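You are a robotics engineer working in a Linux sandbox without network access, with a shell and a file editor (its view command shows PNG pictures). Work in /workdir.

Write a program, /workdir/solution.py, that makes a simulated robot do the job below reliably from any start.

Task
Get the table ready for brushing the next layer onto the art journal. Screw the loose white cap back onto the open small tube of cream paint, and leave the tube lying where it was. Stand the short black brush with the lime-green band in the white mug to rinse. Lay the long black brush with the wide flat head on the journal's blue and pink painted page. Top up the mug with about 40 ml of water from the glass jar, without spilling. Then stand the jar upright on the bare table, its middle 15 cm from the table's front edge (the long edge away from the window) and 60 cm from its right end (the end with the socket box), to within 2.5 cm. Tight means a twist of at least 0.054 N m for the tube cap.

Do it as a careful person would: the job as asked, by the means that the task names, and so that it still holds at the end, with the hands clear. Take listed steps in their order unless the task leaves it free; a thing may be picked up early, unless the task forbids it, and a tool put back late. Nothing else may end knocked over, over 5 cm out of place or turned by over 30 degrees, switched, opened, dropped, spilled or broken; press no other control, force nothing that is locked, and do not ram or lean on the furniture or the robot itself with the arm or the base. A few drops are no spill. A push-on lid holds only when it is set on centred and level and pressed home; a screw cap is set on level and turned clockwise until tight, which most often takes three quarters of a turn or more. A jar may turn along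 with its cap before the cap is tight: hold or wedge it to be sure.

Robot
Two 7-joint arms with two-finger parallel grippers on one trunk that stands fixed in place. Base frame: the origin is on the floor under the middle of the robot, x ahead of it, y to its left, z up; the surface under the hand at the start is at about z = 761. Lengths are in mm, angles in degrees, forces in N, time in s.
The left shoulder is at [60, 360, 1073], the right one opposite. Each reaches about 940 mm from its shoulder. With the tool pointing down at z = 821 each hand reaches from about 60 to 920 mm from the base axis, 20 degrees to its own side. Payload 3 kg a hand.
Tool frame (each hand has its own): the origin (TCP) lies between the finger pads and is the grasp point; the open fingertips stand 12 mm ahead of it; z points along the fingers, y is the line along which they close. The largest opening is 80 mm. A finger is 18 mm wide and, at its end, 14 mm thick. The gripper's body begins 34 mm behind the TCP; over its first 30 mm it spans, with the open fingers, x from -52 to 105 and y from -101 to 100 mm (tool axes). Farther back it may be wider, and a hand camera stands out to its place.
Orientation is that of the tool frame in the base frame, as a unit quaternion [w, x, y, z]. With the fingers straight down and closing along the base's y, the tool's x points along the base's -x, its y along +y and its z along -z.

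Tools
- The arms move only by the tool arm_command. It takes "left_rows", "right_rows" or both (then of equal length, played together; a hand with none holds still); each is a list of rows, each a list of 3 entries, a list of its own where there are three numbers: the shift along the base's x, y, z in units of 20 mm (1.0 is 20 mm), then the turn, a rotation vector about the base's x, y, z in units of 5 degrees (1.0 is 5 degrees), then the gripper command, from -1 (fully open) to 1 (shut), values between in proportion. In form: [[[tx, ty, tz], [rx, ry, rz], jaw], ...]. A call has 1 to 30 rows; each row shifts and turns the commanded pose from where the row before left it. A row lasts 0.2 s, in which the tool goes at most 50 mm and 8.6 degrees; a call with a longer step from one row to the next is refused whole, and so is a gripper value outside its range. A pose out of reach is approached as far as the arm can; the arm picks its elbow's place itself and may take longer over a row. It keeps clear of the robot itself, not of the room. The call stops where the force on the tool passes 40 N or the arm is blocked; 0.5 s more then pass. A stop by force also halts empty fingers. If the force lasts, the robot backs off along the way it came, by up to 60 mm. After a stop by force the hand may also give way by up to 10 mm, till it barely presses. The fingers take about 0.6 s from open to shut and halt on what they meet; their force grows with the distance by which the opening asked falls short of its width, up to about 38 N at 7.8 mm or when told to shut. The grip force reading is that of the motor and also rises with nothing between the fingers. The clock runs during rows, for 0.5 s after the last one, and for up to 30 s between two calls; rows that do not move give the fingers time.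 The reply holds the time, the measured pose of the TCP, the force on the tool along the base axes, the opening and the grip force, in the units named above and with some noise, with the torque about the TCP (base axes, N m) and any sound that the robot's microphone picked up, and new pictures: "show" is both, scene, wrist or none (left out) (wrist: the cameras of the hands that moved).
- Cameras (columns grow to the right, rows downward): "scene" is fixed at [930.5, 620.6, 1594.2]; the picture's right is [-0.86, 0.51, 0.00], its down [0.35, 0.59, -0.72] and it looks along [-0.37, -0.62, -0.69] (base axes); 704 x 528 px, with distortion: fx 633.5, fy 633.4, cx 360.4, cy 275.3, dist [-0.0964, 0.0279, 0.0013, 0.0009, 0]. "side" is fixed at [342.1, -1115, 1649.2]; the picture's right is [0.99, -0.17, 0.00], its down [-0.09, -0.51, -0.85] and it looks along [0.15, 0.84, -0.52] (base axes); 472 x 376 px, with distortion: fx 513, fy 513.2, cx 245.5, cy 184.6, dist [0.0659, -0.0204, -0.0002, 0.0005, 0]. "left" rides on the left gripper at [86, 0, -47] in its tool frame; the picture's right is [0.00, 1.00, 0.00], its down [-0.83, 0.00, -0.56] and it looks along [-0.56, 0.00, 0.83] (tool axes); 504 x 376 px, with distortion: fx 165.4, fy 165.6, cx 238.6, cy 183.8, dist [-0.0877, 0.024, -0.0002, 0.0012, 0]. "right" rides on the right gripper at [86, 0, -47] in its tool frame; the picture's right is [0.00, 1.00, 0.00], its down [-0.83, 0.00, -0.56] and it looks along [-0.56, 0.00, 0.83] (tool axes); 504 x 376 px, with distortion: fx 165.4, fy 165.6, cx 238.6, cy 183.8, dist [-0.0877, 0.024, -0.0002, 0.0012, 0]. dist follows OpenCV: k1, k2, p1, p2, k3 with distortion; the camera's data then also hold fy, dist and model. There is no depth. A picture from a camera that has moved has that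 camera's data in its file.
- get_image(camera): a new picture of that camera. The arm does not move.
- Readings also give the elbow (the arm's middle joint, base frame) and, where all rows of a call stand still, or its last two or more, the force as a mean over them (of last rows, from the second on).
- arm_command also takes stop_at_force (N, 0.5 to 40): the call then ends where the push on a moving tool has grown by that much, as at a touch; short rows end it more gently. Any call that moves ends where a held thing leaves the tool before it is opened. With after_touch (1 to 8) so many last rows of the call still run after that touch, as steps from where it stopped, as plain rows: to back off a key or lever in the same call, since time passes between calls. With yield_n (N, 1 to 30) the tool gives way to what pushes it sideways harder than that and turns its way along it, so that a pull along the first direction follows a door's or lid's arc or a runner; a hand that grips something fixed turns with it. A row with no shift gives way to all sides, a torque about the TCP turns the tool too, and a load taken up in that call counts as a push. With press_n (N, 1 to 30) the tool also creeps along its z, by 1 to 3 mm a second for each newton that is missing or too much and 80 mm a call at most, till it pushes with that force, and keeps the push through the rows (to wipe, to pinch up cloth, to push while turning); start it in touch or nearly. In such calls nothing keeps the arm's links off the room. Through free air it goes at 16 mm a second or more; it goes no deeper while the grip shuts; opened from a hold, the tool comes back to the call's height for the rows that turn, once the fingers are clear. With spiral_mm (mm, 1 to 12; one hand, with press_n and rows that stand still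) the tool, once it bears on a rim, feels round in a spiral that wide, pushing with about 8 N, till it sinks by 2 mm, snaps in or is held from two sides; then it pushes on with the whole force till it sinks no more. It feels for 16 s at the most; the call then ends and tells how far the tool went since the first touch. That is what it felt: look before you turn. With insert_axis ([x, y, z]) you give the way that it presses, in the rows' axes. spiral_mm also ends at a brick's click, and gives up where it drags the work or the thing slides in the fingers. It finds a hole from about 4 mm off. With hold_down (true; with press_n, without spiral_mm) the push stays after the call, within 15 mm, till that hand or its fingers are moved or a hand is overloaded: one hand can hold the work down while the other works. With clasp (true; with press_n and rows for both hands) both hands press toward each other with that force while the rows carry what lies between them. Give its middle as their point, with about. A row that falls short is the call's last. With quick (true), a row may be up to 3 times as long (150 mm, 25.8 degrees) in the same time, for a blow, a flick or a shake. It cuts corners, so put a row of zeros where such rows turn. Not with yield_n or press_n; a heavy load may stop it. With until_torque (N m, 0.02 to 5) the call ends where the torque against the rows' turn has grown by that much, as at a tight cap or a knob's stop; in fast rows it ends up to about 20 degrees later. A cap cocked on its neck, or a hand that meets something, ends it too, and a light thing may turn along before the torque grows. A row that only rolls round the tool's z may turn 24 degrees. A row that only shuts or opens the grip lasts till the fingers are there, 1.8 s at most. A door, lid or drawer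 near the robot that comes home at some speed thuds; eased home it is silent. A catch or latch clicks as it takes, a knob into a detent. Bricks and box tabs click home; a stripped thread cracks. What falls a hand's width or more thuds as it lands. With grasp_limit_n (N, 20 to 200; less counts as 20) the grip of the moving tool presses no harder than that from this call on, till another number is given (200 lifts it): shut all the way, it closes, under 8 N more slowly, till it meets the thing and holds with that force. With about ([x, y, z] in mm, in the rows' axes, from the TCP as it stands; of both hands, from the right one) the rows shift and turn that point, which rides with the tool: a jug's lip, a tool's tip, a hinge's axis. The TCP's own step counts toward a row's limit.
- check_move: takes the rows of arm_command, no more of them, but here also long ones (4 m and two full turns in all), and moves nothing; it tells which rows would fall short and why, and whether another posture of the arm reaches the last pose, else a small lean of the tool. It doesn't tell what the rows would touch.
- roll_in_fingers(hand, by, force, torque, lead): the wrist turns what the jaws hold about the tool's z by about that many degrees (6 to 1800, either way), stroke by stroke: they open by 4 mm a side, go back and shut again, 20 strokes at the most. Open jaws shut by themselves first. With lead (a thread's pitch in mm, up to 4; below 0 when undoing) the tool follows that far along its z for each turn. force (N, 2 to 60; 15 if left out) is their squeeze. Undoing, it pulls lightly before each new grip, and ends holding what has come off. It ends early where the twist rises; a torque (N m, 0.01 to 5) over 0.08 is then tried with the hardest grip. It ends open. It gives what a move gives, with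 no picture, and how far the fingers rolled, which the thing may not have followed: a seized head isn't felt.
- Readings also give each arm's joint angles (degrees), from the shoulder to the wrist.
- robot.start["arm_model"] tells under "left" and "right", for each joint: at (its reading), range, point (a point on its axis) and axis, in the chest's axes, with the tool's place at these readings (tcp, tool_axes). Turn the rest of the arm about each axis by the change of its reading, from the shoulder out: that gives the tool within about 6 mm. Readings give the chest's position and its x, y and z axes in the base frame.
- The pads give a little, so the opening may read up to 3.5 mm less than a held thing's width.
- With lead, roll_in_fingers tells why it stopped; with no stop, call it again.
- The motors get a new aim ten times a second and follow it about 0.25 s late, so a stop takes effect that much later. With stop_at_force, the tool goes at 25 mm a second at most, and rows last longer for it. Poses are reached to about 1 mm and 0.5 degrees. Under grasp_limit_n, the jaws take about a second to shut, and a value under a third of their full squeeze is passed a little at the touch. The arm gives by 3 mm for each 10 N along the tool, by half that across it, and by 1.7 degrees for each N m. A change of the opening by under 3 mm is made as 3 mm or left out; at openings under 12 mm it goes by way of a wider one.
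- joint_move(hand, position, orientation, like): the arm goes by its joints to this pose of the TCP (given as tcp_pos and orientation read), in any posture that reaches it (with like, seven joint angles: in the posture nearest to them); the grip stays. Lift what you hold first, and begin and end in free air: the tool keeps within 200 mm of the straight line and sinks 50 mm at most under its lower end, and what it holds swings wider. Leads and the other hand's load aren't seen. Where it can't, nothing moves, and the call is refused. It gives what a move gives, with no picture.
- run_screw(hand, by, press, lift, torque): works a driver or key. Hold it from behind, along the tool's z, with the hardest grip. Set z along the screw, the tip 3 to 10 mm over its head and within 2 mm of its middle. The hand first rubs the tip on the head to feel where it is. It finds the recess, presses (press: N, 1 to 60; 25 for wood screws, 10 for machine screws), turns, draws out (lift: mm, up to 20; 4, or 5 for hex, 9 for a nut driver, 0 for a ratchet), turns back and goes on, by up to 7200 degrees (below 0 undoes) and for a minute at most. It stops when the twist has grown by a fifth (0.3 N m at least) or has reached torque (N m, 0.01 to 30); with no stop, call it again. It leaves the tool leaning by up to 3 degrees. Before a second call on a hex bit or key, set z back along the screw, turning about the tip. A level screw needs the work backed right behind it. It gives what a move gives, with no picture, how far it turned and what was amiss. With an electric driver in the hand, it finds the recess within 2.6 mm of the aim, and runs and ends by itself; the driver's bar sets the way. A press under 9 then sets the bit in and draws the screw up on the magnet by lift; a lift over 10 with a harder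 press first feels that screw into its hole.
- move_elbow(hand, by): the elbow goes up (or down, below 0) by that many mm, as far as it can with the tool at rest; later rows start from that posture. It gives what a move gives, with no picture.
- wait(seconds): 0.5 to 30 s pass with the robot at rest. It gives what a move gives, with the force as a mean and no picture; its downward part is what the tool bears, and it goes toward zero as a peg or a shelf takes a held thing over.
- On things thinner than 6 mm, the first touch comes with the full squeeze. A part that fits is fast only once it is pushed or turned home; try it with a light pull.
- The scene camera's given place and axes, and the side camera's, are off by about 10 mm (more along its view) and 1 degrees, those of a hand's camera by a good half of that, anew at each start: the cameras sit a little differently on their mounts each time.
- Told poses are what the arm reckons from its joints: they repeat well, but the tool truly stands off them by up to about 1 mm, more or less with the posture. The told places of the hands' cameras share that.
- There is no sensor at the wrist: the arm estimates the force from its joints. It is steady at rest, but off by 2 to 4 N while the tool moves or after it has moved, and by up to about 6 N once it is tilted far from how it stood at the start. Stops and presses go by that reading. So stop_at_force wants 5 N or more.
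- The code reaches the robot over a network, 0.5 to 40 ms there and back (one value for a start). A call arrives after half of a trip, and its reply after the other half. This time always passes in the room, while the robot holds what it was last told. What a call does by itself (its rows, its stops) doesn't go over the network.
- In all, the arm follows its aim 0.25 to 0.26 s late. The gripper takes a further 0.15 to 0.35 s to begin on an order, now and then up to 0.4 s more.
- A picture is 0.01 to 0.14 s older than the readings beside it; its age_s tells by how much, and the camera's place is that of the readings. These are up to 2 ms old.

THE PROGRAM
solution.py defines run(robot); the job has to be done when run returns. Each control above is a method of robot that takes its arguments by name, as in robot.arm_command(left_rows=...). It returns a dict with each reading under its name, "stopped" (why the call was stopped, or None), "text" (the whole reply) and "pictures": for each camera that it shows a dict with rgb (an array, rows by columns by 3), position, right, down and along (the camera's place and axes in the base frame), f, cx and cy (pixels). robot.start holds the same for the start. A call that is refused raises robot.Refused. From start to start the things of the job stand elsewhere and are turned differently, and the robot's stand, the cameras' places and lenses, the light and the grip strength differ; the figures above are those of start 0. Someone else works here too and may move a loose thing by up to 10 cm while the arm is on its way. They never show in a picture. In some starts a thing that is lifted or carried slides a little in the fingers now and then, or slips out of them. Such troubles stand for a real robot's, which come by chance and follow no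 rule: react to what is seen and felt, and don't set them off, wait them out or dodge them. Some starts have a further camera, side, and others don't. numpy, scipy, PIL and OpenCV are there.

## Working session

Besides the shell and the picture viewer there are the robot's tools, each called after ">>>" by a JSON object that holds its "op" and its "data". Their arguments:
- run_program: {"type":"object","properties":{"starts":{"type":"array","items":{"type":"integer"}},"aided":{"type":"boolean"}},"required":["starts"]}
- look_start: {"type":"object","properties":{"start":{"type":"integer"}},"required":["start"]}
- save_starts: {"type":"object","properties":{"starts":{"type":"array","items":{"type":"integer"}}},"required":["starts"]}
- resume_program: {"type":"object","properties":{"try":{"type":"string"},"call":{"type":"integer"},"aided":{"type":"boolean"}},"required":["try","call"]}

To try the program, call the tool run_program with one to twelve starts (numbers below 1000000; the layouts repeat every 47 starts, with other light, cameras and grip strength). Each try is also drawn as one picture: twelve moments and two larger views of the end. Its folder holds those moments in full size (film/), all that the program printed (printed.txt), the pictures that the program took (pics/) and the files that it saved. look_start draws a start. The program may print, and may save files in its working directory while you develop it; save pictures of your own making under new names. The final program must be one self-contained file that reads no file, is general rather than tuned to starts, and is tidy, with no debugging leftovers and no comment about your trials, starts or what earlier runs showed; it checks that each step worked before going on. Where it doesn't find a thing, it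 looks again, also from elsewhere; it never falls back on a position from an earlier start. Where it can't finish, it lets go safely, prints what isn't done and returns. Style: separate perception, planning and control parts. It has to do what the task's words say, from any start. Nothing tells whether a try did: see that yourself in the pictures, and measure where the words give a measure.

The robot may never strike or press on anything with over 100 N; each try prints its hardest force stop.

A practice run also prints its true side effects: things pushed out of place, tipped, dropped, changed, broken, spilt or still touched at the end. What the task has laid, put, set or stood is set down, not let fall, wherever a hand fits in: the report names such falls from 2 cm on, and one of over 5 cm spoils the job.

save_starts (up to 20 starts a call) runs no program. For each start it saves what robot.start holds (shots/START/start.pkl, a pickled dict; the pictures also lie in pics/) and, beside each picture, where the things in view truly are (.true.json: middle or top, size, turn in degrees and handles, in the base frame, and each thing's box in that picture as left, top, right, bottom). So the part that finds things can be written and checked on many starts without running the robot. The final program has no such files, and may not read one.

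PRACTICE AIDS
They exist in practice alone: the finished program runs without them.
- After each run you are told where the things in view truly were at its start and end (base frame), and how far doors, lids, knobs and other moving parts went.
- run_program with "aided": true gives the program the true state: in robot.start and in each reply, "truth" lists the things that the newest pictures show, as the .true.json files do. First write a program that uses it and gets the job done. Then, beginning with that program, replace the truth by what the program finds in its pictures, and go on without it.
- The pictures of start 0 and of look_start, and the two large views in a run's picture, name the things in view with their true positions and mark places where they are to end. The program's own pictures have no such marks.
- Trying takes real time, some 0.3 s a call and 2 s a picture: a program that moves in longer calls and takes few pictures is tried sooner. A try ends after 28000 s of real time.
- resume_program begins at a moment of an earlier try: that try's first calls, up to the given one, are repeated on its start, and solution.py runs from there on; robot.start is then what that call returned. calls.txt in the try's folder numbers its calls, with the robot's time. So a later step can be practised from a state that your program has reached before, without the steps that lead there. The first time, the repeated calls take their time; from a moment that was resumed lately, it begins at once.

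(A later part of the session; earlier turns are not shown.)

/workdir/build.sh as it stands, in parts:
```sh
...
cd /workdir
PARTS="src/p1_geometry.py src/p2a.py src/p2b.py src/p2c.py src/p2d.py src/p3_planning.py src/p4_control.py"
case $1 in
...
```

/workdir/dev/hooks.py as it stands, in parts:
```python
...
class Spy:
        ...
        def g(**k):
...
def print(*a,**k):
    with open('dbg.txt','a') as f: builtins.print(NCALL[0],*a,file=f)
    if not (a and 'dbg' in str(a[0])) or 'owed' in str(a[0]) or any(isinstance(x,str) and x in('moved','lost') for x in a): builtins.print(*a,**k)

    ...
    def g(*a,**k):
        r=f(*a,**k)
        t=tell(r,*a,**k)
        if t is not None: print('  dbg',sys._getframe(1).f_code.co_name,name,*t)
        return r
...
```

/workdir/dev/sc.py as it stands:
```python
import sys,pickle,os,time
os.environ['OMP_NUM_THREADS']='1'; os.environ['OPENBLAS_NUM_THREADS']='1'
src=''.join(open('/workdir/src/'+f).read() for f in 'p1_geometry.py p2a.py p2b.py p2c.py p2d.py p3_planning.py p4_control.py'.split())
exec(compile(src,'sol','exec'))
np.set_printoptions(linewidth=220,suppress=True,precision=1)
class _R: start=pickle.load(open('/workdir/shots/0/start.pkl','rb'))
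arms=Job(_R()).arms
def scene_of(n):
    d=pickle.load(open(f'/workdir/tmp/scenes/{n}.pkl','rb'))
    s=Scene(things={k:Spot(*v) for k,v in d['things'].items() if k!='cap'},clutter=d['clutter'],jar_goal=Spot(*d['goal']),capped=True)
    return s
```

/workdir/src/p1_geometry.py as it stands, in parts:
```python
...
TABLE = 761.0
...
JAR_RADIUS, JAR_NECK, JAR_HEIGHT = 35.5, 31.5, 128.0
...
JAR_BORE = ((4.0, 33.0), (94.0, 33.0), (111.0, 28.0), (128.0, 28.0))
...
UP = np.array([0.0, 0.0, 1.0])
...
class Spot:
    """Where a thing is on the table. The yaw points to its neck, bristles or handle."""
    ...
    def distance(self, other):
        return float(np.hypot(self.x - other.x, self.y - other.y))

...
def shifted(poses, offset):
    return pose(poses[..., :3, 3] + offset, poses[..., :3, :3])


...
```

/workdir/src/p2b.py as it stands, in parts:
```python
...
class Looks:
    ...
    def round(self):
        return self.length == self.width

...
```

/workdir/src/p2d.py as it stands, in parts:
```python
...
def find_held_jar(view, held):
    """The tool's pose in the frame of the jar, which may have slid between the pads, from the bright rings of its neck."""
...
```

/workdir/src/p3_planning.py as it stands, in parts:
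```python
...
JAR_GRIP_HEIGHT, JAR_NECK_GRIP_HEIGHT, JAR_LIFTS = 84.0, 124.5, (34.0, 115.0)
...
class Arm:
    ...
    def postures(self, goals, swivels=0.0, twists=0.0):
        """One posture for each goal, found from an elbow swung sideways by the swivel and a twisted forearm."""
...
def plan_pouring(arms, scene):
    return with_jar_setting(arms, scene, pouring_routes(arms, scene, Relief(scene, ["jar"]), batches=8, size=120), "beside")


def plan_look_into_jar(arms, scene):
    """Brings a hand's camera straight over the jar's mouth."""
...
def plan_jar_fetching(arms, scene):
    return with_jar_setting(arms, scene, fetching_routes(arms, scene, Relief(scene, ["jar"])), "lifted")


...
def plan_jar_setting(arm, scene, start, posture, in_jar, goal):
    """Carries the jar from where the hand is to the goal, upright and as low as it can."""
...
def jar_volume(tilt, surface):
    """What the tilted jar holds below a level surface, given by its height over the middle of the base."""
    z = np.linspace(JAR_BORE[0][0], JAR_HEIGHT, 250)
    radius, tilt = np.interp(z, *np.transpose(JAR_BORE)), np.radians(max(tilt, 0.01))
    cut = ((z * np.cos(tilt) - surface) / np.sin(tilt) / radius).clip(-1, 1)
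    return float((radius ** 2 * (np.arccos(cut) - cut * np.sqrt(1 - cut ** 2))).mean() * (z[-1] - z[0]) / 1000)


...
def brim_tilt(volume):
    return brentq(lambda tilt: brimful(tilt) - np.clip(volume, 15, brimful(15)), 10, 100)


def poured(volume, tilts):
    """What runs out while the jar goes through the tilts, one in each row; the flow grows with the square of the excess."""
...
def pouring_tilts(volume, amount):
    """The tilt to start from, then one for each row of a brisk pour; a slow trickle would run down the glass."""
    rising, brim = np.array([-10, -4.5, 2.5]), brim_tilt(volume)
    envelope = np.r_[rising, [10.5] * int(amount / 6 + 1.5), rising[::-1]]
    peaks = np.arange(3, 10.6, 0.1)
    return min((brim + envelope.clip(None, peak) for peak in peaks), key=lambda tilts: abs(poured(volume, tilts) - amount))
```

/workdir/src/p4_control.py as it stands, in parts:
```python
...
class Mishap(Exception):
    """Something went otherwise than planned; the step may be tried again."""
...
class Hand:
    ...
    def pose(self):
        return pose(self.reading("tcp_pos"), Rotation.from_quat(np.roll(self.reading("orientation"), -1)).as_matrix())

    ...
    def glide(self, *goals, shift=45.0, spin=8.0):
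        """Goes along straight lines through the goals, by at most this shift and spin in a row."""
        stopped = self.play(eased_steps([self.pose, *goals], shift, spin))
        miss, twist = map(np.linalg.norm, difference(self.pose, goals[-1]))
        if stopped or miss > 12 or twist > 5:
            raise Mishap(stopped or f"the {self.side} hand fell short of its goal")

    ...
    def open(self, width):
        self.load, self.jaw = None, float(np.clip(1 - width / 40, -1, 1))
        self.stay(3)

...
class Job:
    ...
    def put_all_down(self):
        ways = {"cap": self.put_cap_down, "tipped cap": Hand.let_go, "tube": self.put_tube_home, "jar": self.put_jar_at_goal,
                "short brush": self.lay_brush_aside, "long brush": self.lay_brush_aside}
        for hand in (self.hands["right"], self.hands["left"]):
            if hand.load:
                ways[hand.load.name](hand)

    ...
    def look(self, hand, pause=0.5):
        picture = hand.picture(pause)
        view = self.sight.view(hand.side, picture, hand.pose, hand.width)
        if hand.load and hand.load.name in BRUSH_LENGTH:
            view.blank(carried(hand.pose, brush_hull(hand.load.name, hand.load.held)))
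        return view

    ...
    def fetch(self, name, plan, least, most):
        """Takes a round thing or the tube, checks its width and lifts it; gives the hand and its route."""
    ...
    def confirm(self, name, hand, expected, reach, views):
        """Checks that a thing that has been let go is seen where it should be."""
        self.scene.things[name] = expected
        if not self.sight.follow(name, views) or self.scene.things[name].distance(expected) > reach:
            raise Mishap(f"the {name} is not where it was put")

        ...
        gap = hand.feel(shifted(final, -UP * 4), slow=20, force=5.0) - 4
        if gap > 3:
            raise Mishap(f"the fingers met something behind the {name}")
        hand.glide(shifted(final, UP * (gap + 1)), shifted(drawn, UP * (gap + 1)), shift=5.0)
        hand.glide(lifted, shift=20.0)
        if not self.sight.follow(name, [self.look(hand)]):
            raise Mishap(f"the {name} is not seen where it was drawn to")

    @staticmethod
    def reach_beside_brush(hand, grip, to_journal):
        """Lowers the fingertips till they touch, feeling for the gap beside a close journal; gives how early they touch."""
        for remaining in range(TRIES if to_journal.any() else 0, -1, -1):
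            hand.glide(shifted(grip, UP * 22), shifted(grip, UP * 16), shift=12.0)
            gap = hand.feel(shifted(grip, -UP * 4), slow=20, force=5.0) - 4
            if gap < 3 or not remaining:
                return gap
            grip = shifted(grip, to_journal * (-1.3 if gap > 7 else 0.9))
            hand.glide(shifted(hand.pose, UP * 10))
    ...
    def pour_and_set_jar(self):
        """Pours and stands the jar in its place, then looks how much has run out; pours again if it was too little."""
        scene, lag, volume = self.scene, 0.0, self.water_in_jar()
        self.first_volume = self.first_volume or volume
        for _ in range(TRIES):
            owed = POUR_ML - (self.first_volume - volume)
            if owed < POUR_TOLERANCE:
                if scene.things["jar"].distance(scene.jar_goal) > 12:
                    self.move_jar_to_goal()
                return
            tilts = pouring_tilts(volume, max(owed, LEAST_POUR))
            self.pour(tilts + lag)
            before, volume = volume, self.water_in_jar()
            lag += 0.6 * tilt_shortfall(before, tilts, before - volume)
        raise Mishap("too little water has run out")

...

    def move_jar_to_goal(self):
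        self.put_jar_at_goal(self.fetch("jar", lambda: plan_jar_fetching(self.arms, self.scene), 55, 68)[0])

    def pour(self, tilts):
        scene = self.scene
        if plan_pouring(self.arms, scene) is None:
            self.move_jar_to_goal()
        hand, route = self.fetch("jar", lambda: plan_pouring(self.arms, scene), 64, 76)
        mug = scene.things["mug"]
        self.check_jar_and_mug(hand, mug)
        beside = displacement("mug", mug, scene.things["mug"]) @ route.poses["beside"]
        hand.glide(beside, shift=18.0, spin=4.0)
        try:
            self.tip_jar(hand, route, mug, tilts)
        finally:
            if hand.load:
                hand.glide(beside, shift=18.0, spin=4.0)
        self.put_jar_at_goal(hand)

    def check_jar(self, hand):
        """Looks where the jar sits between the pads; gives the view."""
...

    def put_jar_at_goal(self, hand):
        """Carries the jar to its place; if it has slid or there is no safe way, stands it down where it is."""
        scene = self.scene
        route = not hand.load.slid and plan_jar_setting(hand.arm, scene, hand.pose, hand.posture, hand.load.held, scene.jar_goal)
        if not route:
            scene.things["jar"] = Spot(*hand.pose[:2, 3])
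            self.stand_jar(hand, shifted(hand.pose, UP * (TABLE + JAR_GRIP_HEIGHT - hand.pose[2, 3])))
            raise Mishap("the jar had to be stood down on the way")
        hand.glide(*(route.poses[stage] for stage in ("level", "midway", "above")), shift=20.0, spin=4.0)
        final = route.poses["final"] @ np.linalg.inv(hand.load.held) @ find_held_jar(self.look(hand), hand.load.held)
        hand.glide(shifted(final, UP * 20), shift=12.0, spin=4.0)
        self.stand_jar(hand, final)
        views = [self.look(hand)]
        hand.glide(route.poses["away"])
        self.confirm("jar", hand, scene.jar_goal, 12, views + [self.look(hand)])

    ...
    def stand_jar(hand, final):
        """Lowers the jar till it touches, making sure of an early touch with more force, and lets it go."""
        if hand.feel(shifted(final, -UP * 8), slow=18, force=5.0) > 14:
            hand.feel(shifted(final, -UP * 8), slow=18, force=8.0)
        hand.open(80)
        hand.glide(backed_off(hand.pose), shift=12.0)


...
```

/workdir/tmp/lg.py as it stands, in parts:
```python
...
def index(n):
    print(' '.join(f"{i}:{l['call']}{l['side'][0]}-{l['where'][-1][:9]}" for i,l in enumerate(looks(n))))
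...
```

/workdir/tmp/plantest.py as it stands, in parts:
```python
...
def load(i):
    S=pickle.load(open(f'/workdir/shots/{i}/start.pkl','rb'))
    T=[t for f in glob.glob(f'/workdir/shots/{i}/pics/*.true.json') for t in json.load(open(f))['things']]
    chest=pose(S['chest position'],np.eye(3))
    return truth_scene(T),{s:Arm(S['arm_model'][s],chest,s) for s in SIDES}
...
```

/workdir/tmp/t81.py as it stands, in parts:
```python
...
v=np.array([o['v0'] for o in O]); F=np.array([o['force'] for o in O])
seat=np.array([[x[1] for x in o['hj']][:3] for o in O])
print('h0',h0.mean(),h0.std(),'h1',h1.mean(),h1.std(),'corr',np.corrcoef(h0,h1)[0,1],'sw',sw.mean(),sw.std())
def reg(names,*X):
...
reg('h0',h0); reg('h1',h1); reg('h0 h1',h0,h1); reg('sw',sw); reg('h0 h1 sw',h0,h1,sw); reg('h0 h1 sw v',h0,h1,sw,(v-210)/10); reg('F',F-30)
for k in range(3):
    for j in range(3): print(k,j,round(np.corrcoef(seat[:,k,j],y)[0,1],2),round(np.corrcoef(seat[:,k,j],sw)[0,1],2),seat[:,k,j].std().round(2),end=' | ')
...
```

```bash
cd /workdir && python - <<'E'
s=open('tmp/t81.py').read()
s=s.replace("seat=np.array([[x[1] for x in o['hj']][:3] for o in O])\n","")
s=s[:s.index('for k in range(3):')]
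s+='''
for o,a in zip(O,sw):
    if len(o['hj'])>=3: print(o['run'],round(o['v0']-o['v1'],1),round(a,1),*[x[1] for x in o['hj']][:3])
'''
open('tmp/t81.py','w').write(s)
E
python tmp/t81.py
```

```text
91
42.637362637362635 3.8472952780370564
h0 -0.038616710590958385 0.26152112242445524 h1 0.049075013363864925 0.2809703683680103 corr 0.29479346461111355 sw -0.10835668463494649 0.387906999252717
h0 [42.74  2.66] [0.4  1.52] res 3.78
h1 [42.44  4.  ] [0.39 1.37] res 3.68
h0 h1 [42.52  1.53  3.58] [0.4  1.54 1.43] res 3.66
sw [43.22  5.4 ] [0.35 0.87] res 3.23
h0 h1 sw [43.14  1.97  3.44  5.46] [0.34 1.25 1.17 0.81] res 2.99
h0 h1 sw v [43.13  1.88  3.42  5.48  0.08] [0.34 1.27 1.17 0.81 0.15] res 2.98
F [42.65 -0.01] [0.42 0.06] res 3.85
037_start70 42.5 -0.1 [ 2.  -0.1 -1.8] [0.1 0.  0.2] [-0.  -0.4  0.4]
037_start71 42.4 0.0 [1.8 0.6 0.4] [-0.1  0.5  0.1] [ 0.5 -0.3  0.1]
037_start72 45.8 -0.1 [ 1.4 -0.9  1. ] [ 0.  -0.3  0. ] [ 0.7  0.1 -0.2]
037_start73 42.5 0.1 [ 1.9 -0.5  0.2] [-0.2  0.5  0.9] [ 0.4 -0.1  0.2]
037_start74 39.1 -0.2 [1.9 0.8 0.2] [ 0.2 -0.3  0.5] [-0.1 -0.1  0.2]
037_start75 40.7 0.4 [ 0.5  0.1 -0.3] [0.2 0.1 0.2] [ 0.7 -0.2 -0.3]
037_start76 45.8 -0.1 [-0.1  0.7  0.4] [-0.1  0.2  0.1] [ 1.7 -1.  -1.5]
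037_start77 45.9 0.2 [ 2.  -0.5 -0.6] [-0.7  0.4  0.4] [-0.2  0.4  0.1]
037_start78 44.2 -0.2 [1.2 0.9 0.5] [ 0.2 -0.5  0.4] [-0.2 -0.1  0. ]
037_start79 37.3 -0.0 [-0.2 -0.9 -0.4] [ 0.8  0.3 -0.3] [0.  0.5 0.4]
037_start80 42.1 -0.2 [ 1.9 -1.5 -0.5] [-0.   0.  -0.2] [ 0.6 -0.   0.7]
037_start94 44.1 -0.0 [1.5 0.3 0.8] [0.1 0.1 0.2] [ 0.1 -0.5 -0.5]
039_start100 44.1 0.1 [ 0.6 -1.3  0.4] [ 0.5 -0.4 -0.7] [-0.   0.5  0.1]
039_start101 42.5 -0.2 [ 1.4 -1.2 -0.8] [-0.  0.  0.] [0.6 0.7 0.2]
039_start102 32.3 -1.2 [ 1.4 -1.8 -1.3] [ 0.2 -0.1 -0.1] [-0.   0.5  0.1]
039_start124 49.2 0.3 [ 1.  -1.9 -1.8] [-0.2  0.3 -0.4] [ 0.7  0.1 -0.1]
039_start157 44.2 -0.2 [ 0.7 -1.  -0.1] [0.4 0.5 0.1] [0.2 0.4 0.1]
039_start171 44.2 -0.2 [ 1.6 -0.5 -1.3] [ 0.4 -0.  -0.1] [ 0.2 -0.   0.5]
039_start95 40.7 0.2 [ 0.7 -0.5 -0.7] [ 0.4 -0.2 -0.6] [ 0.7 -0.   0.4]
039_start96 45.9 0.8 [-0.4  1.8  1.2] [ 0.9 -0.  -0.1] [-0.7  0.2  0.9]
039_start97 42.4 0.0 [ 1.6 -1.3 -1.8] [-0.   0.3  0.1] [ 0.  -0.3 -0.1]
039_start98 44.2 0.2 [-1.4  0.5 -0.8] [1.3 0.7 0. ] [ 0.2  0.2 -0.5]
039_start99 40.8 -0.2 [1.  0.3 0.5] [ 0.2 -0.2  0. ] [-0.1  0.5  0. ]
040_start103 37.3 -0.3 [2.  0.6 0.2] [-0.5 -0.9  0.3] [ 0.5 -0.6  0. ]
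040_start104 44.1 0.1 [0.6 0.5 0.5] [ 0.9 -0.8 -0.9] [ 0.2 -0.9 -0.6]
040_start105 45.9 0.0 [-0.6  1.8 -1.1] [-0.2  0.2  0.2] [ 0.5 -0.1 -0.3]
040_start106 39.1 -0.3 [1.1 1.  0.8] [ 1.2 -1.3 -0.4] [ 0.2  0.1 -0. ]
040_start107 44.2 -0.1 [ 0.5 -0.1 -0.6] [0.8 0.4 0. ] [0. 0. 0.]
040_start108 42.4 -0.4 [1.3 0.2 0.8] [ 0.2 -0.2  0.5] [-0.1 -0.3 -0.2]
040_start109 40.7 -0.3 [ 1.5 -0.6 -0.1] [0.  0.2 0.3] [ 0.6 -0.2 -0.1]
040_start110 47.5 -0.1 [ 1.4 -1.2 -1.5] [ 0.   0.9 -0.1] [ 0.2 -0.   0.5]
040_start111 42.4 0.1 [ 2.2 -1.4 -1.1] [-0.4  0.5 -0.4] [ 1.  -0.5 -0.2]
040_start112 50.9 -0.3 [ 1.2 -0.9 -0.6] [-0.1 -0.1  0.2] [0.7 0.3 0.2]
040_start113 42.4 -0.2 [1.8 0.2 0.2] [0.7 0.1 0. ] [-0.2  0.4  0.5]
040_start114 42.5 -0.0 [0.6 1.5 2.1] [ 0.3 -1.4 -1.2] [0.2 0.4 0.3]
043_start115 42.4 0.0 [ 1.9 -1.  -1.2] [-0.4  0.5  0.7] [ 0.7  0.1 -0.1]
043_start116 35.7 -0.1 [ 0.9 -0.5  0.7] [ 0.3 -0.3 -0.3] [ 0.8 -0.3 -0.8]
043_start117 44.1 -0.2 [ 1.6 -0.2 -0.2] [ 0.3  0.2 -0.2] [ 0.  -0.3  0.2]
043_start118 44.2 0.2 [ 1.8 -0.6 -0.4] [-0.1  0.2 -0.2] [ 0.6 -0.   0.5]
043_start119 40.7 0.4 [ 1.4 -0.6 -0.2] [ 0.1 -0.5 -0.2] [ 0.4 -0.  -0. ]
043_start120 40.7 -0.1 [ 0.2 -1.3 -1.3] [ 0.3  0.  -0.5] [0.3 0.2 0. ]
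043_start121 40.8 -0.8 [ 2.3 -1.3 -2.1] [-0.2  0.4  0.1] [0.8 0.4 0.2]
043_start122 44.1 -0.2 [ 2.  -1.5 -0.8] [ 0.6 -0.3  0.4] [-0.   0.5  0.1]
043_start125 42.4 -0.1 [ 0.3  0.8 -0.2] [ 0.5 -0.3  0.2] [ 0.8 -0.6 -1.1]
043_start126 40.8 -0.5 [ 1.7 -0.5 -0.8] [ 0.  -0.1  0.2] [0.1 0.8 0.7]
043_start152 44.1 0.3 [ 1.2  0.1 -1. ] [-0.1 -0.1  0.5] [ 0.1 -0.2  0.3]
044_start118 45.9 0.0 [1.1 1.1 0.6] [ 0.8 -1.6 -1. ] [-0.1 -0.1  0.2]
044_start55 44.1 0.4 [1.  0.5 0.5] [-0.4  2.1  1.3] [ 0.1 -0.4 -0.6]
044_start71 42.4 -0.5 [1.5 0.8 0.2] [ 0.3  0.2 -0. ] [ 0.5 -0.1  0.2]
045_start141 42.4 0.3 [0.9 1.1 1.8] [ 0.3 -0.1 -0.5] [ 0.5 -0.9  0. ]
045_start142 52.6 0.0 [ 1.  -1.9 -1.8] [ 0.3 -0.2  0.2] [0.3 0.5 0.1]
045_start143 44.1 -0.2 [-0.2 -0.4  0.1] [0.2 0.3 0.4] [ 0.2 -0.7  0.1]
045_start144 47.5 0.2 [ 1.4  0.4 -0.6] [ 0.8 -0.2  0.4] [0.1 0.6 1.2]
045_start145 40.8 0.4 [-1.   0.6 -0.8] [0.4 0.  0.3] [ 0.3  0.1 -0.2]
045_start146 40.8 -0.4 [1.2 1.  0.5] [0.1 0.1 0. ] [-0.2  0.4  0.3]
045_start147 37.4 -0.1 [0.3 0.2 0.8] [-0.7  1.6  3.3] [ 0.6 -1.  -1.6]
045_start148 42.4 0.2 [0.1 1.5 1.5] [ 1.3 -0.4  0. ] [ 0.  -0.6  0.3]
045_start149 44.2 0.1 [1.  0.6 0. ] [ 1.3 -1.8 -1.3] [-0.   0.3  0.1]
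045_start150 37.3 -0.1 [ 0.6 -0.2 -0.1] [ 0.2 -0.2 -0. ] [ 0.2 -0.2 -0. ]
045_start151 37.3 -0.1 [0.4 1.3 0.2] [ 0.6 -1.2 -0.8] [ 0.5  0.3 -0. ]
045_start153 45.8 -0.1 [ 2.6 -1.  -0.5] [ 0.  0. -0.] [ 0.2 -0.1 -0.1]
046_start196 45.9 -0.5 [ 1.2  0.1 -0.9] [-0.4  0.5  0.4] [-0.2  0.5  0.9]
046_start199 45.8 0.1 [ 0.6  1.5 -0.9] [-0.5  0.1  0.3] [ 0.7 -0.1 -0.1]
046_start200 40.8 -0.7 [ 2.2  0.2 -1.3] [ 0.2 -1.  -0.2] [-0.4  0.6  1.2]
048_start35 42.5 -0.4 [2.  0.7 0.4] [-0.2  0.   0.5] [0.1 0.  0.2]
048_start36 40.7 0.3 [-0.   0.4  1.5] [ 0.2 -0.1  0.2] [ 0.2 -0.2  0.5]
054_start37 42.4 0.0 [ 2.1 -1.9 -1.7] [-0.5  0.3  0.1] [ 1.1 -0.1  0.4]
057_start128 33.9 -1.0 [ 2.6 -0.7 -1.8] [-0.3  0.1  0.1] [-0.1 -0.4  1.2]
057_start129 42.4 0.2 [ 0.5 -1.2 -0.1] [ 0.1  0.1 -0. ] [ 0.9  0.4 -0.5]
057_start130 35.6 -0.7 [-0.8  0.9  0.4] [ 0.8 -0.1  0.2] [-0.2  0.1  0. ]
057_start131 32.3 -1.4 [ 0.7  0.1 -0.1] [ 0.6 -1.1 -0.3] [ 0.5  0.3 -0. ]
057_start132 45.8 -0.2 [ 0.4 -0.   1. ] [-0.7  0.2 -0.2] [ 1.4 -0.4 -0.5]
057_start133 45.8 -0.0 [0. 0. 0.] [-0.8  0.4  1.8] [-0.8 -0.3  0.4]
057_start134 44.1 -0.1 [ 2.2 -1.3 -0.5] [-0.1 -0.6 -0.1] [0.2 0.5 0.8]
057_start135 47.5 0.7 [ 0.1 -0.2 -0.3] [ 0.7 -0.7 -0.2] [-0.1  0.7  0.7]
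057_start136 39.0 -0.6 [0. 0. 0.] [1.4 0.2 1.2] [-0.2  0.  -0.5]
057_start137 39.0 -0.2 [ 1.5 -0.8 -1.6] [ 0.2 -0.6 -0.7] [0.2 0.1 0. ]
057_start138 42.4 0.3 [0.5 0.4 0.8] [-0.  0. -0.] [ 0.3 -0.7 -0.2]
057_start139 35.6 -0.3 [ 2.5 -0.  -1.1] [-0.4  0.5  0.7] [0.3 0.9 0.7]
```

```bash
cd /workdir && cat > tmp/t82.py <<'E'
exec(open('/workdir/dev/sc.py').read())
O=pickle.load(open('/workdir/tmp/pours.pkl','rb'))
import collections
by=collections.defaultdict(list)
for o in O: by[o['run']].append(o)
for r,L in by.items():
    if len(L)>1 or L[0]['v0']-L[0]['v1']<35:
        for o in L:
            t=o['h0']+np.r_[0,o['cum']]
            print(r,o['side'][0],o['v0'],'poured',round(o['v0']-o['v1'],1),'model',round(poured(o['v0'],t[1:]),1),'h0-b',round(o['h0']-brim_tilt(o['v0'])+10,1),'sw',round(o['t0']-o['h0'],1),o['t1'] and round(o['t1']-o['h1'],1),'n',o['n'],'F',o['force'])
E
python tmp/t82.py; grep -h -i "spil" runs/0[3-5]*/printed.txt | head; cat tmp/exp_spill.py | head -30
```

```text
033_start32 r 213.8 poured 33.9 model 41.8 h0-b -0.1 sw -1.7 -1.4 n 13 F 32.2
034_start47 r 183.3 poured 30.6 model 29.0 h0-b -0.1 sw -0.1 -0.5 n 11 F 36.9
034_start47 l 154.4 poured 13.6 model 13.8 h0-b 0.2 sw -0.5 -0.6 n 8 F 38.0
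034_start49 l 190.1 poured 34.0 model 29.6 h0-b 0.0 sw 0.5 0.5 n 11 F 32.7
034_start49 l 156.1 poured 13.6 model 12.8 h0-b 0.3 sw -0.4 -0.1 n 8 F 33.3
034_start50 r 181.6 poured 34.0 model 28.8 h0-b 0.2 sw 0.4 0.6 n 11 F 32.3
034_start50 l 147.6 poured 16.9 model 12.5 h0-b -0.3 sw 0.3 0.1 n 8 F 31.2
034_start52 l 207.0 poured 32.2 model 28.8 h0-b 0.2 sw 0.2 -0.5 n 11 F 36.7
034_start52 l 176.5 poured 15.3 model 12.7 h0-b -0.1 sw 0.2 -0.0 n 8 F 36.0
034_start57 r 176.5 poured 32.3 model 29.6 h0-b 0.0 sw 0.1 -0.2 n 11 F 33.7
034_start57 l 144.2 poured 13.5 model 12.7 h0-b -0.3 sw -0.1 -0.4 n 8 F 33.1
034_start58 r 196.8 poured 32.2 model 28.2 h0-b 0.1 sw 0.2 -0.0 n 11 F 26.8
034_start58 l 164.6 poured 17.0 model 14.0 h0-b 0.3 sw -0.4 -0.2 n 8 F 26.6
035_start63 r 218.9 poured 33.9 model 42.6 h0-b 0.1 sw -1.4 -1.6 n 13 F 23.8
035_start63 l 185.0 poured 14.3 model 14.0 h0-b 0.3 sw -0.3 -0.7 n 8 F 24.0
039_start102 r 227.4 poured 32.3 model 38.8 h0-b 0.1 sw -1.3 -1.0 n 13 F 38.5
039_start102 r 195.1 poured 16.9 model 12.5 h0-b 0.1 sw -0.0 0.4 n 8 F 38.0
043_start123 l 179.9 poured 34.0 model 31.3 h0-b 0.1 sw 0.4 0.4 n 11 F 32.2
057_start128 r 218.9 poured 33.9 model 38.4 h0-b -0.6 sw -0.7 -1.3 n 13 F 31.3
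057_start131 r 237.6 poured 32.3 model 39.6 h0-b -0.2 sw -1.7 -1.1 n 13 F 22.1
057_start131 l 205.3 poured 16.9 model 13.4 h0-b 0.6 sw -0.4 -0.6 n 8 F 22.2
_tj=tipped_jar; _pour=Job.tip_jar
def pour2(self,hand,route,mug,tilts):
    global tipped_jar
    sh=hand.arm.shoulder; m=self.scene.things['mug'].point(0.)
    off=-heading(route.notes["direction"])*85+UP*15
    d=lambda p:np.linalg.norm((p-sh)[:2]); off=off-unit((m-sh)*[1,1,0])*max(0,d(m+off)-d(m))
    tipped_jar=lambda *a,**k: shifted(_tj(*a,**k),off)
    try: _pour(self,hand,route,mug,tilts)
    finally: tipped_jar=_tj
Job.tip_jar=pour2
POUR_TOLERANCE=25
import builtins
def print(*a,**k):
    if a and 'found' in str(a[0]) and 'dbg' in str(a[0]): return
    builtins.print(*a,**k)
def _run(robot):
    global ATTEMPTS
    ATTEMPTS=3
    job=Job(robot); job.persist(job.pour_and_set_jar)
```

```bash
cd /workdir && sed -n '765,825p' src/p3_planning.py; sed -n '/^class Spot/,/^def /p' src/p1_geometry.py; sed -n '/^class Scene/,/^def /p' src/p1_geometry.py; grep -c "" runs/057_start130/dbg.txt; grep -n "tube" runs/057_start130/dbg.txt | cut -c1-140
```

```text
def fetching_routes(arms, scene, relief):
    """Ways to take a hemmed-in jar from above by its neck, to carry it to where it can be taken from the side."""
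    jar, routes = scene.things["jar"].point(TABLE), []
    for arm in arms.values():
        swerve, pitch, lift = combinations(np.arange(-90.0, 91, 30), [20.0, 35, 50], JAR_LIFTS)
        axes = tool_axes(yaw_of(jar - arm.shoulder) + swerve, pitch)
        in_jar, grips = pose(UP * JAR_NECK_GRIP_HEIGHT, axes), pose(jar + UP * JAR_NECK_GRIP_HEIGHT, axes)
        poses = descent(arm, grips, shifted(grips, UP * 45)) | {"lifted": shifted(grips, UP * lift[:, None])}
        routes += feasible_routes(Options(arm, poses, np.abs(swerve) / 90 + lift / 100, 80, "final", notes={"held": in_jar}), relief)
    return routes


def plan_jar_fetching(arms, scene):
    return with_jar_setting(arms, scene, fetching_routes(arms, scene, Relief(scene, ["jar"])), "lifted")


def leaning_costs(scene, routes, count):
    """For each side to which the brush may lean in the mug, the cost of the best jar route that it leaves open."""
    rods = rod_points(leaning_brush(scene, *combinations(np.arange(count) * 360.0 / count, [30.0, 38.0])))[:, 14::3]
    costs = np.full(count, 30.0)
    for route in sorted(routes, key=lambda route: route.cost):
        if route.cost > min(costs.max(), costs.min() + 4):
            break
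        hand_and_jar = np.vstack([POURING_HAND, carried(np.linalg.inv(route.notes["held"]), JAR_SHELL)])
        swept = carried(np.array(list(route.poses.values())), hand_and_jar).reshape(-1, 3)
        gap = cKDTree(swept[swept[:, 2] < TABLE + 220]).query(rods)[0].reshape(count, -1).min(1)
        costs = np.minimum(costs, route.cost + ((55 - gap).clip(0) / 10) ** 2)
    return costs - costs.min()


def rate_leaning_sides(arms, scene, count=12):
    relief = Relief(scene, ["jar", "short brush"])
    routes = pouring_routes(arms, scene, relief, size=300)
    if routes:
        return leaning_costs(scene, routes, count)
    fetched = replace(scene, things=scene.things | {"jar": scene.jar_goal})
    return (leaning_costs(scene, fetching_routes(arms, scene, relief), count)
            + leaning_costs(scene, pouring_routes(arms, fetched, relief, size=300), count))


def backed_off(grips):
    return shifted(grips, UP * 15 - 52 * grips[..., :3, 2])


def plan_jar_setting(arm, scene, start, posture, in_jar, goal):
    """Carries the jar from where the hand is to the goal, upright and as low as it can."""
    yaw, bow, lift = combinations(np.arange(-180.0, 180, 15), [0.0, -120, 120], JAR_LIFTS)
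    jar = start @ np.linalg.inv(in_jar)
    level = pose(jar[:3, 3] * [1, 1, 0] + UP * (TABLE + lift)[:, None], turn(UP, yaw_of(jar[:3, 0]))) @ in_jar
    finals = pose(goal.point(TABLE), turn(UP, yaw)) @ in_jar
    above = shifted(finals, UP * lift[:, None])
    midway = shifted(between(level, above, 0.5), bow[:, None] * unit(np.cross(UP, goal.point(0.0) - jar[:3, 3])))
    clear = backed_off(finals)
    poses = {"start": np.tile(start, (len(yaw), 1, 1)), "level": level, "midway": midway, "above": above, "final": finals,
             "clear": clear, "away": shifted(clear, UP * 95)}
    cost = np.linalg.norm(difference(level, finals)[1], axis=1) / 180 + np.abs(bow) / 200 + lift / 100
    load = np.tile(carried(np.linalg.inv(in_jar), JAR_SHELL), (len(yaw), 1, 1))
    options = Options(arm, poses, cost, 80, "final", load, ("level", "midway", "above", "final"))
    return cheapest([feasible_routes(options, Relief(scene, ["jar"]), posture, size=72)])


class Spot:
    """Where a thing is on the table. The yaw points to its neck, bristles or handle."""
    x: float
    y: float
    yaw: float = 0.0

    @property
    def along(self):
        return heading(self.yaw)

    def point(self, z, ahead=0.0):
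        return np.array([self.x, self.y, 0.0]) + np.multiply.outer(z, UP) + np.multiply.outer(ahead, self.along)

    def distance(self, other):
        return float(np.hypot(self.x - other.x, self.y - other.y))

    def differs(self, other, reach=10.0, angle=15.0):
        return self.distance(other) > reach or abs(wrap(self.yaw - other.yaw)) > angle


@dataclass
class Scene:
    """All that is known of the table."""
    things: dict = field(default_factory=dict)
    clutter: np.ndarray = None
    capped: bool = False
    cap_upturned: bool = False
    standing_brush: np.ndarray = None
    jar_goal: Spot = None
    missed_pinches: list = field(default_factory=list)


def unit(v):
class Scene:
    """All that is known of the table."""
    things: dict = field(default_factory=dict)
    clutter: np.ndarray = None
    capped: bool = False
    cap_upturned: bool = False
    standing_brush: np.ndarray = None
    jar_goal: Spot = None
    missed_pinches: list = field(default_factory=list)


def unit(v):
80
4:44   dbg search best_fit tube [428.5 129.7  -0.6] 0.81
13:71   dbg relocate best_fit tube [430.2 128.7  -0.6] 0.59
20:100   dbg put_tube_home feel left 13.5
21:105   dbg relocate best_fit tube [382.9 129.4  -2.9] 0.7
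22:105   dbg follow relocate tube moved Spot(x=382.9, y=129.39999999999998, yaw=-2.9133447210041856)
23:105 trouble: the tube is not where it was put
27:149   dbg search best_fit tube [368.3 129.3  -3.2] 0.84
34:168   dbg put_tube_home feel right 0.1
```

```bash
cd /workdir && cat > tmp/t83.py <<'E'
exec(open('/workdir/dev/sc.py').read())
offs=[(0,0),(60,0),(0,-70),(0,70),(45,-45),(45,45)]
for n in map(int,sys.argv[1:]):
    s=scene_of(n); g=s.jar_goal
    page=s.things['page']
    s.things.pop('short brush'); s.things['long brush']=Spot(page.x,page.y,30)
    line=[]
    for dx,dy in offs:
        s1=replace(s,things=s.things|{'jar':Spot(g.x+dx,g.y+dy)})
        r=plan_pouring(arms,s1)
        line.append(f"{r.side[0]}{r.cost:5.1f}" if r else '  None')
    print(n,np.array([g.x,g.y]),*line,flush=True)
E
(python tmp/t83.py $(seq 0 2 33) > tmp/o1.txt & python tmp/t83.py $(seq 1 2 33) > tmp/o2.txt; wait); cat tmp/o1.txt tmp/o2.txt | sort -n
```

```text
Still running in the background as job /tmp/bash_jobs.1000/a54062be4290 (pid 16568).
```

```bash
cd /workdir && sleep 120; cat tmp/o1.txt tmp/o2.txt | sort -n
```

```text
0 [ 371.2 -150. ] l  5.0 l  4.5 l  4.5 l  4.8 l  4.5 l  4.6
1 [ 420.5 -196. ] r  5.9 r  5.4 r  5.9 r  5.4 r  5.5 r  5.4
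2 [ 372.3 -196. ] l  4.5 l  4.5 l  4.5 l  5.0 l  4.5 l  4.5
3 [ 371.9 -148. ] l  4.7 l  4.5 l  4.5 l  4.8 l  4.5 l  4.5
4 [ 372.1 -148. ] l  4.7 l  4.5 l  4.5 l  4.8 l  4.5 l  4.5
5 [ 370.8 -148. ] l  4.5 l  4.4 l  4.4 l  4.9 l  4.4 l  4.7
6 [ 422.3 -244. ] l  4.8 l  4.8 l  4.8 l  4.8 l  4.8 l  4.8
7 [ 421.2 -150. ] l  4.6 l  4.6 l  4.4 l  4.5 l  4.6 l  4.5
8 [ 372.3 -198. ] r  5.8 r  5.8 r  5.8 r  5.8 r  5.8 r  5.6
9 [ 420.8 -200. ] l  4.5 l  4.5 l  4.5 l  4.5 l  4.5 l  4.5
11 [ 371.2 -248. ] l  4.9 l  4.9 l  4.9 l  4.9 l  4.9 l  4.9
13 [ 421.8 -148. ] l  4.5 l  4.5 l  4.5 l  4.5 l  4.5 l  4.5
```

```bash
cd /workdir && kill -- -$(cat /tmp/bash_jobs.1000/a54062be4290/pid); cp -r src tmp/src_bak57 && python - <<'E'
p='src/p3_planning.py'; s=open(p).read()
s=s.replace('''def fetching_routes(arms, scene, relief):''','''def jar_waiting_spot(scene):
    """Bare table beside the jar's goal, where the jar can stand until it has been poured from."""
    return Spot(scene.jar_goal.x + 45, scene.jar_goal.y - 45)


def fetching_routes(arms, scene, relief):''')
s=s.replace('things=scene.things | {"jar": scene.jar_goal})','things=scene.things | {"jar": jar_waiting_spot(scene)})')
s=s.replace('z = np.linspace(JAR_BORE[0][0], JAR_HEIGHT, 250)','z = np.linspace(JAR_BORE[0][0], JAR_HEIGHT, 1000)')
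open(p,'w').write(s)
p='src/p4_control.py'; s=open(p).read()
s=s.replace('"jar": self.put_jar_at_goal,','"jar": self.put_jar_aside,')
s=s.replace('''                if scene.things["jar"].distance(scene.jar_goal) > 12:
                    self.move_jar_to_goal()
''','''                if scene.things["jar"].distance(scene.jar_goal) > 12:
                    self.put_jar_at(self.fetch_jar_by_neck(), scene.jar_goal)
''')
s=s.replace('''    def move_jar_to_goal(self):
        self.put_jar_at_goal(self.fetch("jar", lambda: plan_jar_fetching(self.arms, self.scene), 55, 68)[0])
''','''    def fetch_jar_by_neck(self):
        return self.fetch("jar", lambda: plan_jar_fetching(self.arms, self.scene), 55, 68)[0]
''')
s=s.replace('''            self.move_jar_to_goal()
        hand, route''','''            self.put_jar_aside(self.fetch_jar_by_neck())
        hand, route''')
s=s.replace('''        self.put_jar_at_goal(hand)

    def check_jar(''','''        self.put_jar_at(hand, scene.jar_goal)

    def check_jar(''')
a=s.index('    def put_jar_at_goal(self, hand):'); b=s.index('    @staticmethod\n    def stand_jar')
s=s[:a]+'''    def put_jar_aside(self, hand):
        self.put_jar_at(hand, jar_waiting_spot(self.scene), self.scene.jar_goal)

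    def put_jar_at(self, hand, *places):
        """Carries the jar to the first place that has a safe way to it; with none, or if it has slid, stands it down at once."""
        routes = (plan_jar_setting(hand.arm, self.scene, hand.pose, hand.posture, hand.load.held, place) for place in places)
        route = not hand.load.slid and next(filter(None, routes), None)
        if not route:
            self.scene.things["jar"] = Spot(*hand.pose[:2, 3])
            self.stand_jar(hand, shifted(hand.pose, UP * (TABLE + JAR_GRIP_HEIGHT - hand.pose[2, 3])))
            raise Mishap("the jar had to be stood down on the way")
        hand.glide(*(route.poses[stage] for stage in ("level", "midway", "above")), shift=20.0, spin=4.0)
        base = route.poses["final"] @ np.linalg.inv(hand.load.held)
        final = base @ find_held_jar(self.look(hand), hand.load.held)
        hand.glide(shifted(final, UP * 20), shift=12.0, spin=4.0)
        self.stand_jar(hand, final)
        views = [self.look(hand)]
        hand.glide(route.poses["away"])
        self.confirm("jar", hand, Spot(*base[:2, 3]), 12, views + [self.look(hand)])

'''+s[b:]
s=s.replace('lag += 0.6 * tilt_shortfall','lag += 0.4 * tilt_shortfall')
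open(p,'w').write(s)
E
grep -n "jar_at_goal\|move_jar" src/*.py; cat > tmp/t84.py <<'E'
exec(open('/workdir/dev/sc.py').read())
t=time.time(); print(pouring_tilts(210,40)-brim_tilt(210), time.time()-t, [round(jar_volume(0.,z),2) for z in (60,60.1,60.2,60.3,60.4,60.5)])
for n in map(int,sys.argv[1:]):
    s=scene_of(n); g=s.jar_goal
    page=s.things['page']
    s.things.pop('short brush'); s.things['long brush']=Spot(page.x,page.y,30)
    s1=replace(s,things=s.things|{'jar':jar_waiting_spot(s)}); t=time.time()
    r=plan_jar_fetching(arms,s1); l=plan_look_into_jar(arms,s1)
    r2=plan_jar_fetching(arms,s); w=r2 and plan_jar_setting(arms[r2.side],s,r2.poses['lifted'],r2.postures['lifted'],r2.notes['held'],jar_waiting_spot(s))
    print(n,r and (r.side,round(float(r.cost),1)),l and round(float(l.cost),1),r2 and r2.side,w and round(float(w.cost),1),round(time.time()-t,1),flush=True)
E
timeout 400 python tmp/t84.py 0 1 2 6 7 9 11 13 20 25
```

```text
[-10.   -4.5   2.5   8.5   8.5   8.5   8.5   8.5   8.5   8.5   8.5   2.5  -4.5 -10. ] 0.03322911262512207 [191.75, 191.79, 192.18, 192.6, 193.02, 193.45]
0 ('left', 1.0) 0.0 left 0.7 2.1
1 ('left', 0.7) 0.0 right 0.9 4.5
2 ('left', 1.0) 0.0 left 0.4 1.7
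6 ('left', 1.1) 0.0 right 0.9 3.8
7 ('left', 0.7) 0.0 right 0.9 1.9
9 ('left', 1.6) 0.0 right 0.9 1.7
11 ('left', 1.1) 0.0 right 1.0 6.1
13 ('left', 0.7) 0.0 right 0.9 5.4
20 ('left', 1.0) 0.0 left 0.5 1.9
25 ('left', 1.0) 0.0 right 1.0 2.3
```

```bash
cd /workdir && for f in $(grep -l "stood down on the way" runs/*/printed.txt); do d=$(dirname $f); echo $d; grep -A12 "stood down" $d/dbg.txt 2>/dev/null | grep "best_fit jar\|best_fit page" | cut -c1-80; done; echo; cat runs/03[5-9]*/printed.txt runs/04*/printed.txt runs/057*/printed.txt | grep "^trouble" | sed 's/refused:.*//' | sort | uniq -c | sort -rn; ls -d runs/03[5-9]* runs/04* runs/057* | wc -l
```

```text
runs/028_start53
runs/032_start19
runs/033_start32
runs/033_start56
runs/037_start75
346   dbg take_in best_fit page [717.1  22.    1.4] 0.58
346   dbg take_in best_fit jar [ 901.2 -211.7    0. ] 0.45
351   dbg relocate best_fit jar [ 900.9 -212.5    0. ] 0.34
runs/040_start104
282   dbg take_in best_fit page [ 715.6   74.3 -178.4] 0.58
282   dbg take_in best_fit jar [ 907.5 -157.2    0. ] 0.51
runs/047_start40
runs/054_start37
435   dbg search best_fit page [ 667.7  122.8 -178.8] 0.55
435   dbg search best_fit jar [ 917.5 -213.2    0. ] 0.52
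runs/057_start138
469   dbg search best_fit page [ 666.3  122.4 -178.6] 0.61
469   dbg search best_fit jar [ 580.5 -150.     0. ] 0.4
475   dbg relocate best_fit jar [633.2 -72.    0. ] 0.23
497   dbg relocate best_fit jar [ 580.4 -150.4    0. ] 0.37

     15 trouble: not found: long brush
     13 trouble: the tube slipped out of the fingers
     13 trouble: the cap slipped out of the fingers
     12 trouble: the short brush slipped out of the fingers
      9 trouble: the right hand fell short of its goal
      9 trouble: the long brush slipped out of the fingers
      7 trouble: joint_move was 
      6 trouble: the short brush is no longer where it was
      6 trouble: the fingers did not get hold of the short brush
      4 trouble: the jar slid in the fingers
      4 trouble: the jar has swivelled between the pads
      4 trouble: the jar has slid between the pads
      4 trouble: the jar had to be stood down on the way
      3 trouble: there is no safe way for the cap
      3 trouble: stopped in row 3 (right hand): the held thing left the tool; the commanded pose is now the measured one
      2 trouble: the tube is not where it was put
      1 trouble: the short brush has swung in the fingers
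      1 trouble: the right hand could not rise
      1 trouble: the long brush is not where it was put
      1 trouble: the long brush is no longer where it was
      1 trouble: the jar is no longer where it was
      1 trouble: the fingers did not get hold of the long brush
      1 trouble: the cap did not run down its thread
      1 trouble: stopped in row 2 (right hand): the held thing left the tool; the commanded pose is now the measured one
      1 trouble: stopped in row 1 (left hand): the held thing left the tool; the commanded pose is now the measured one
121
```

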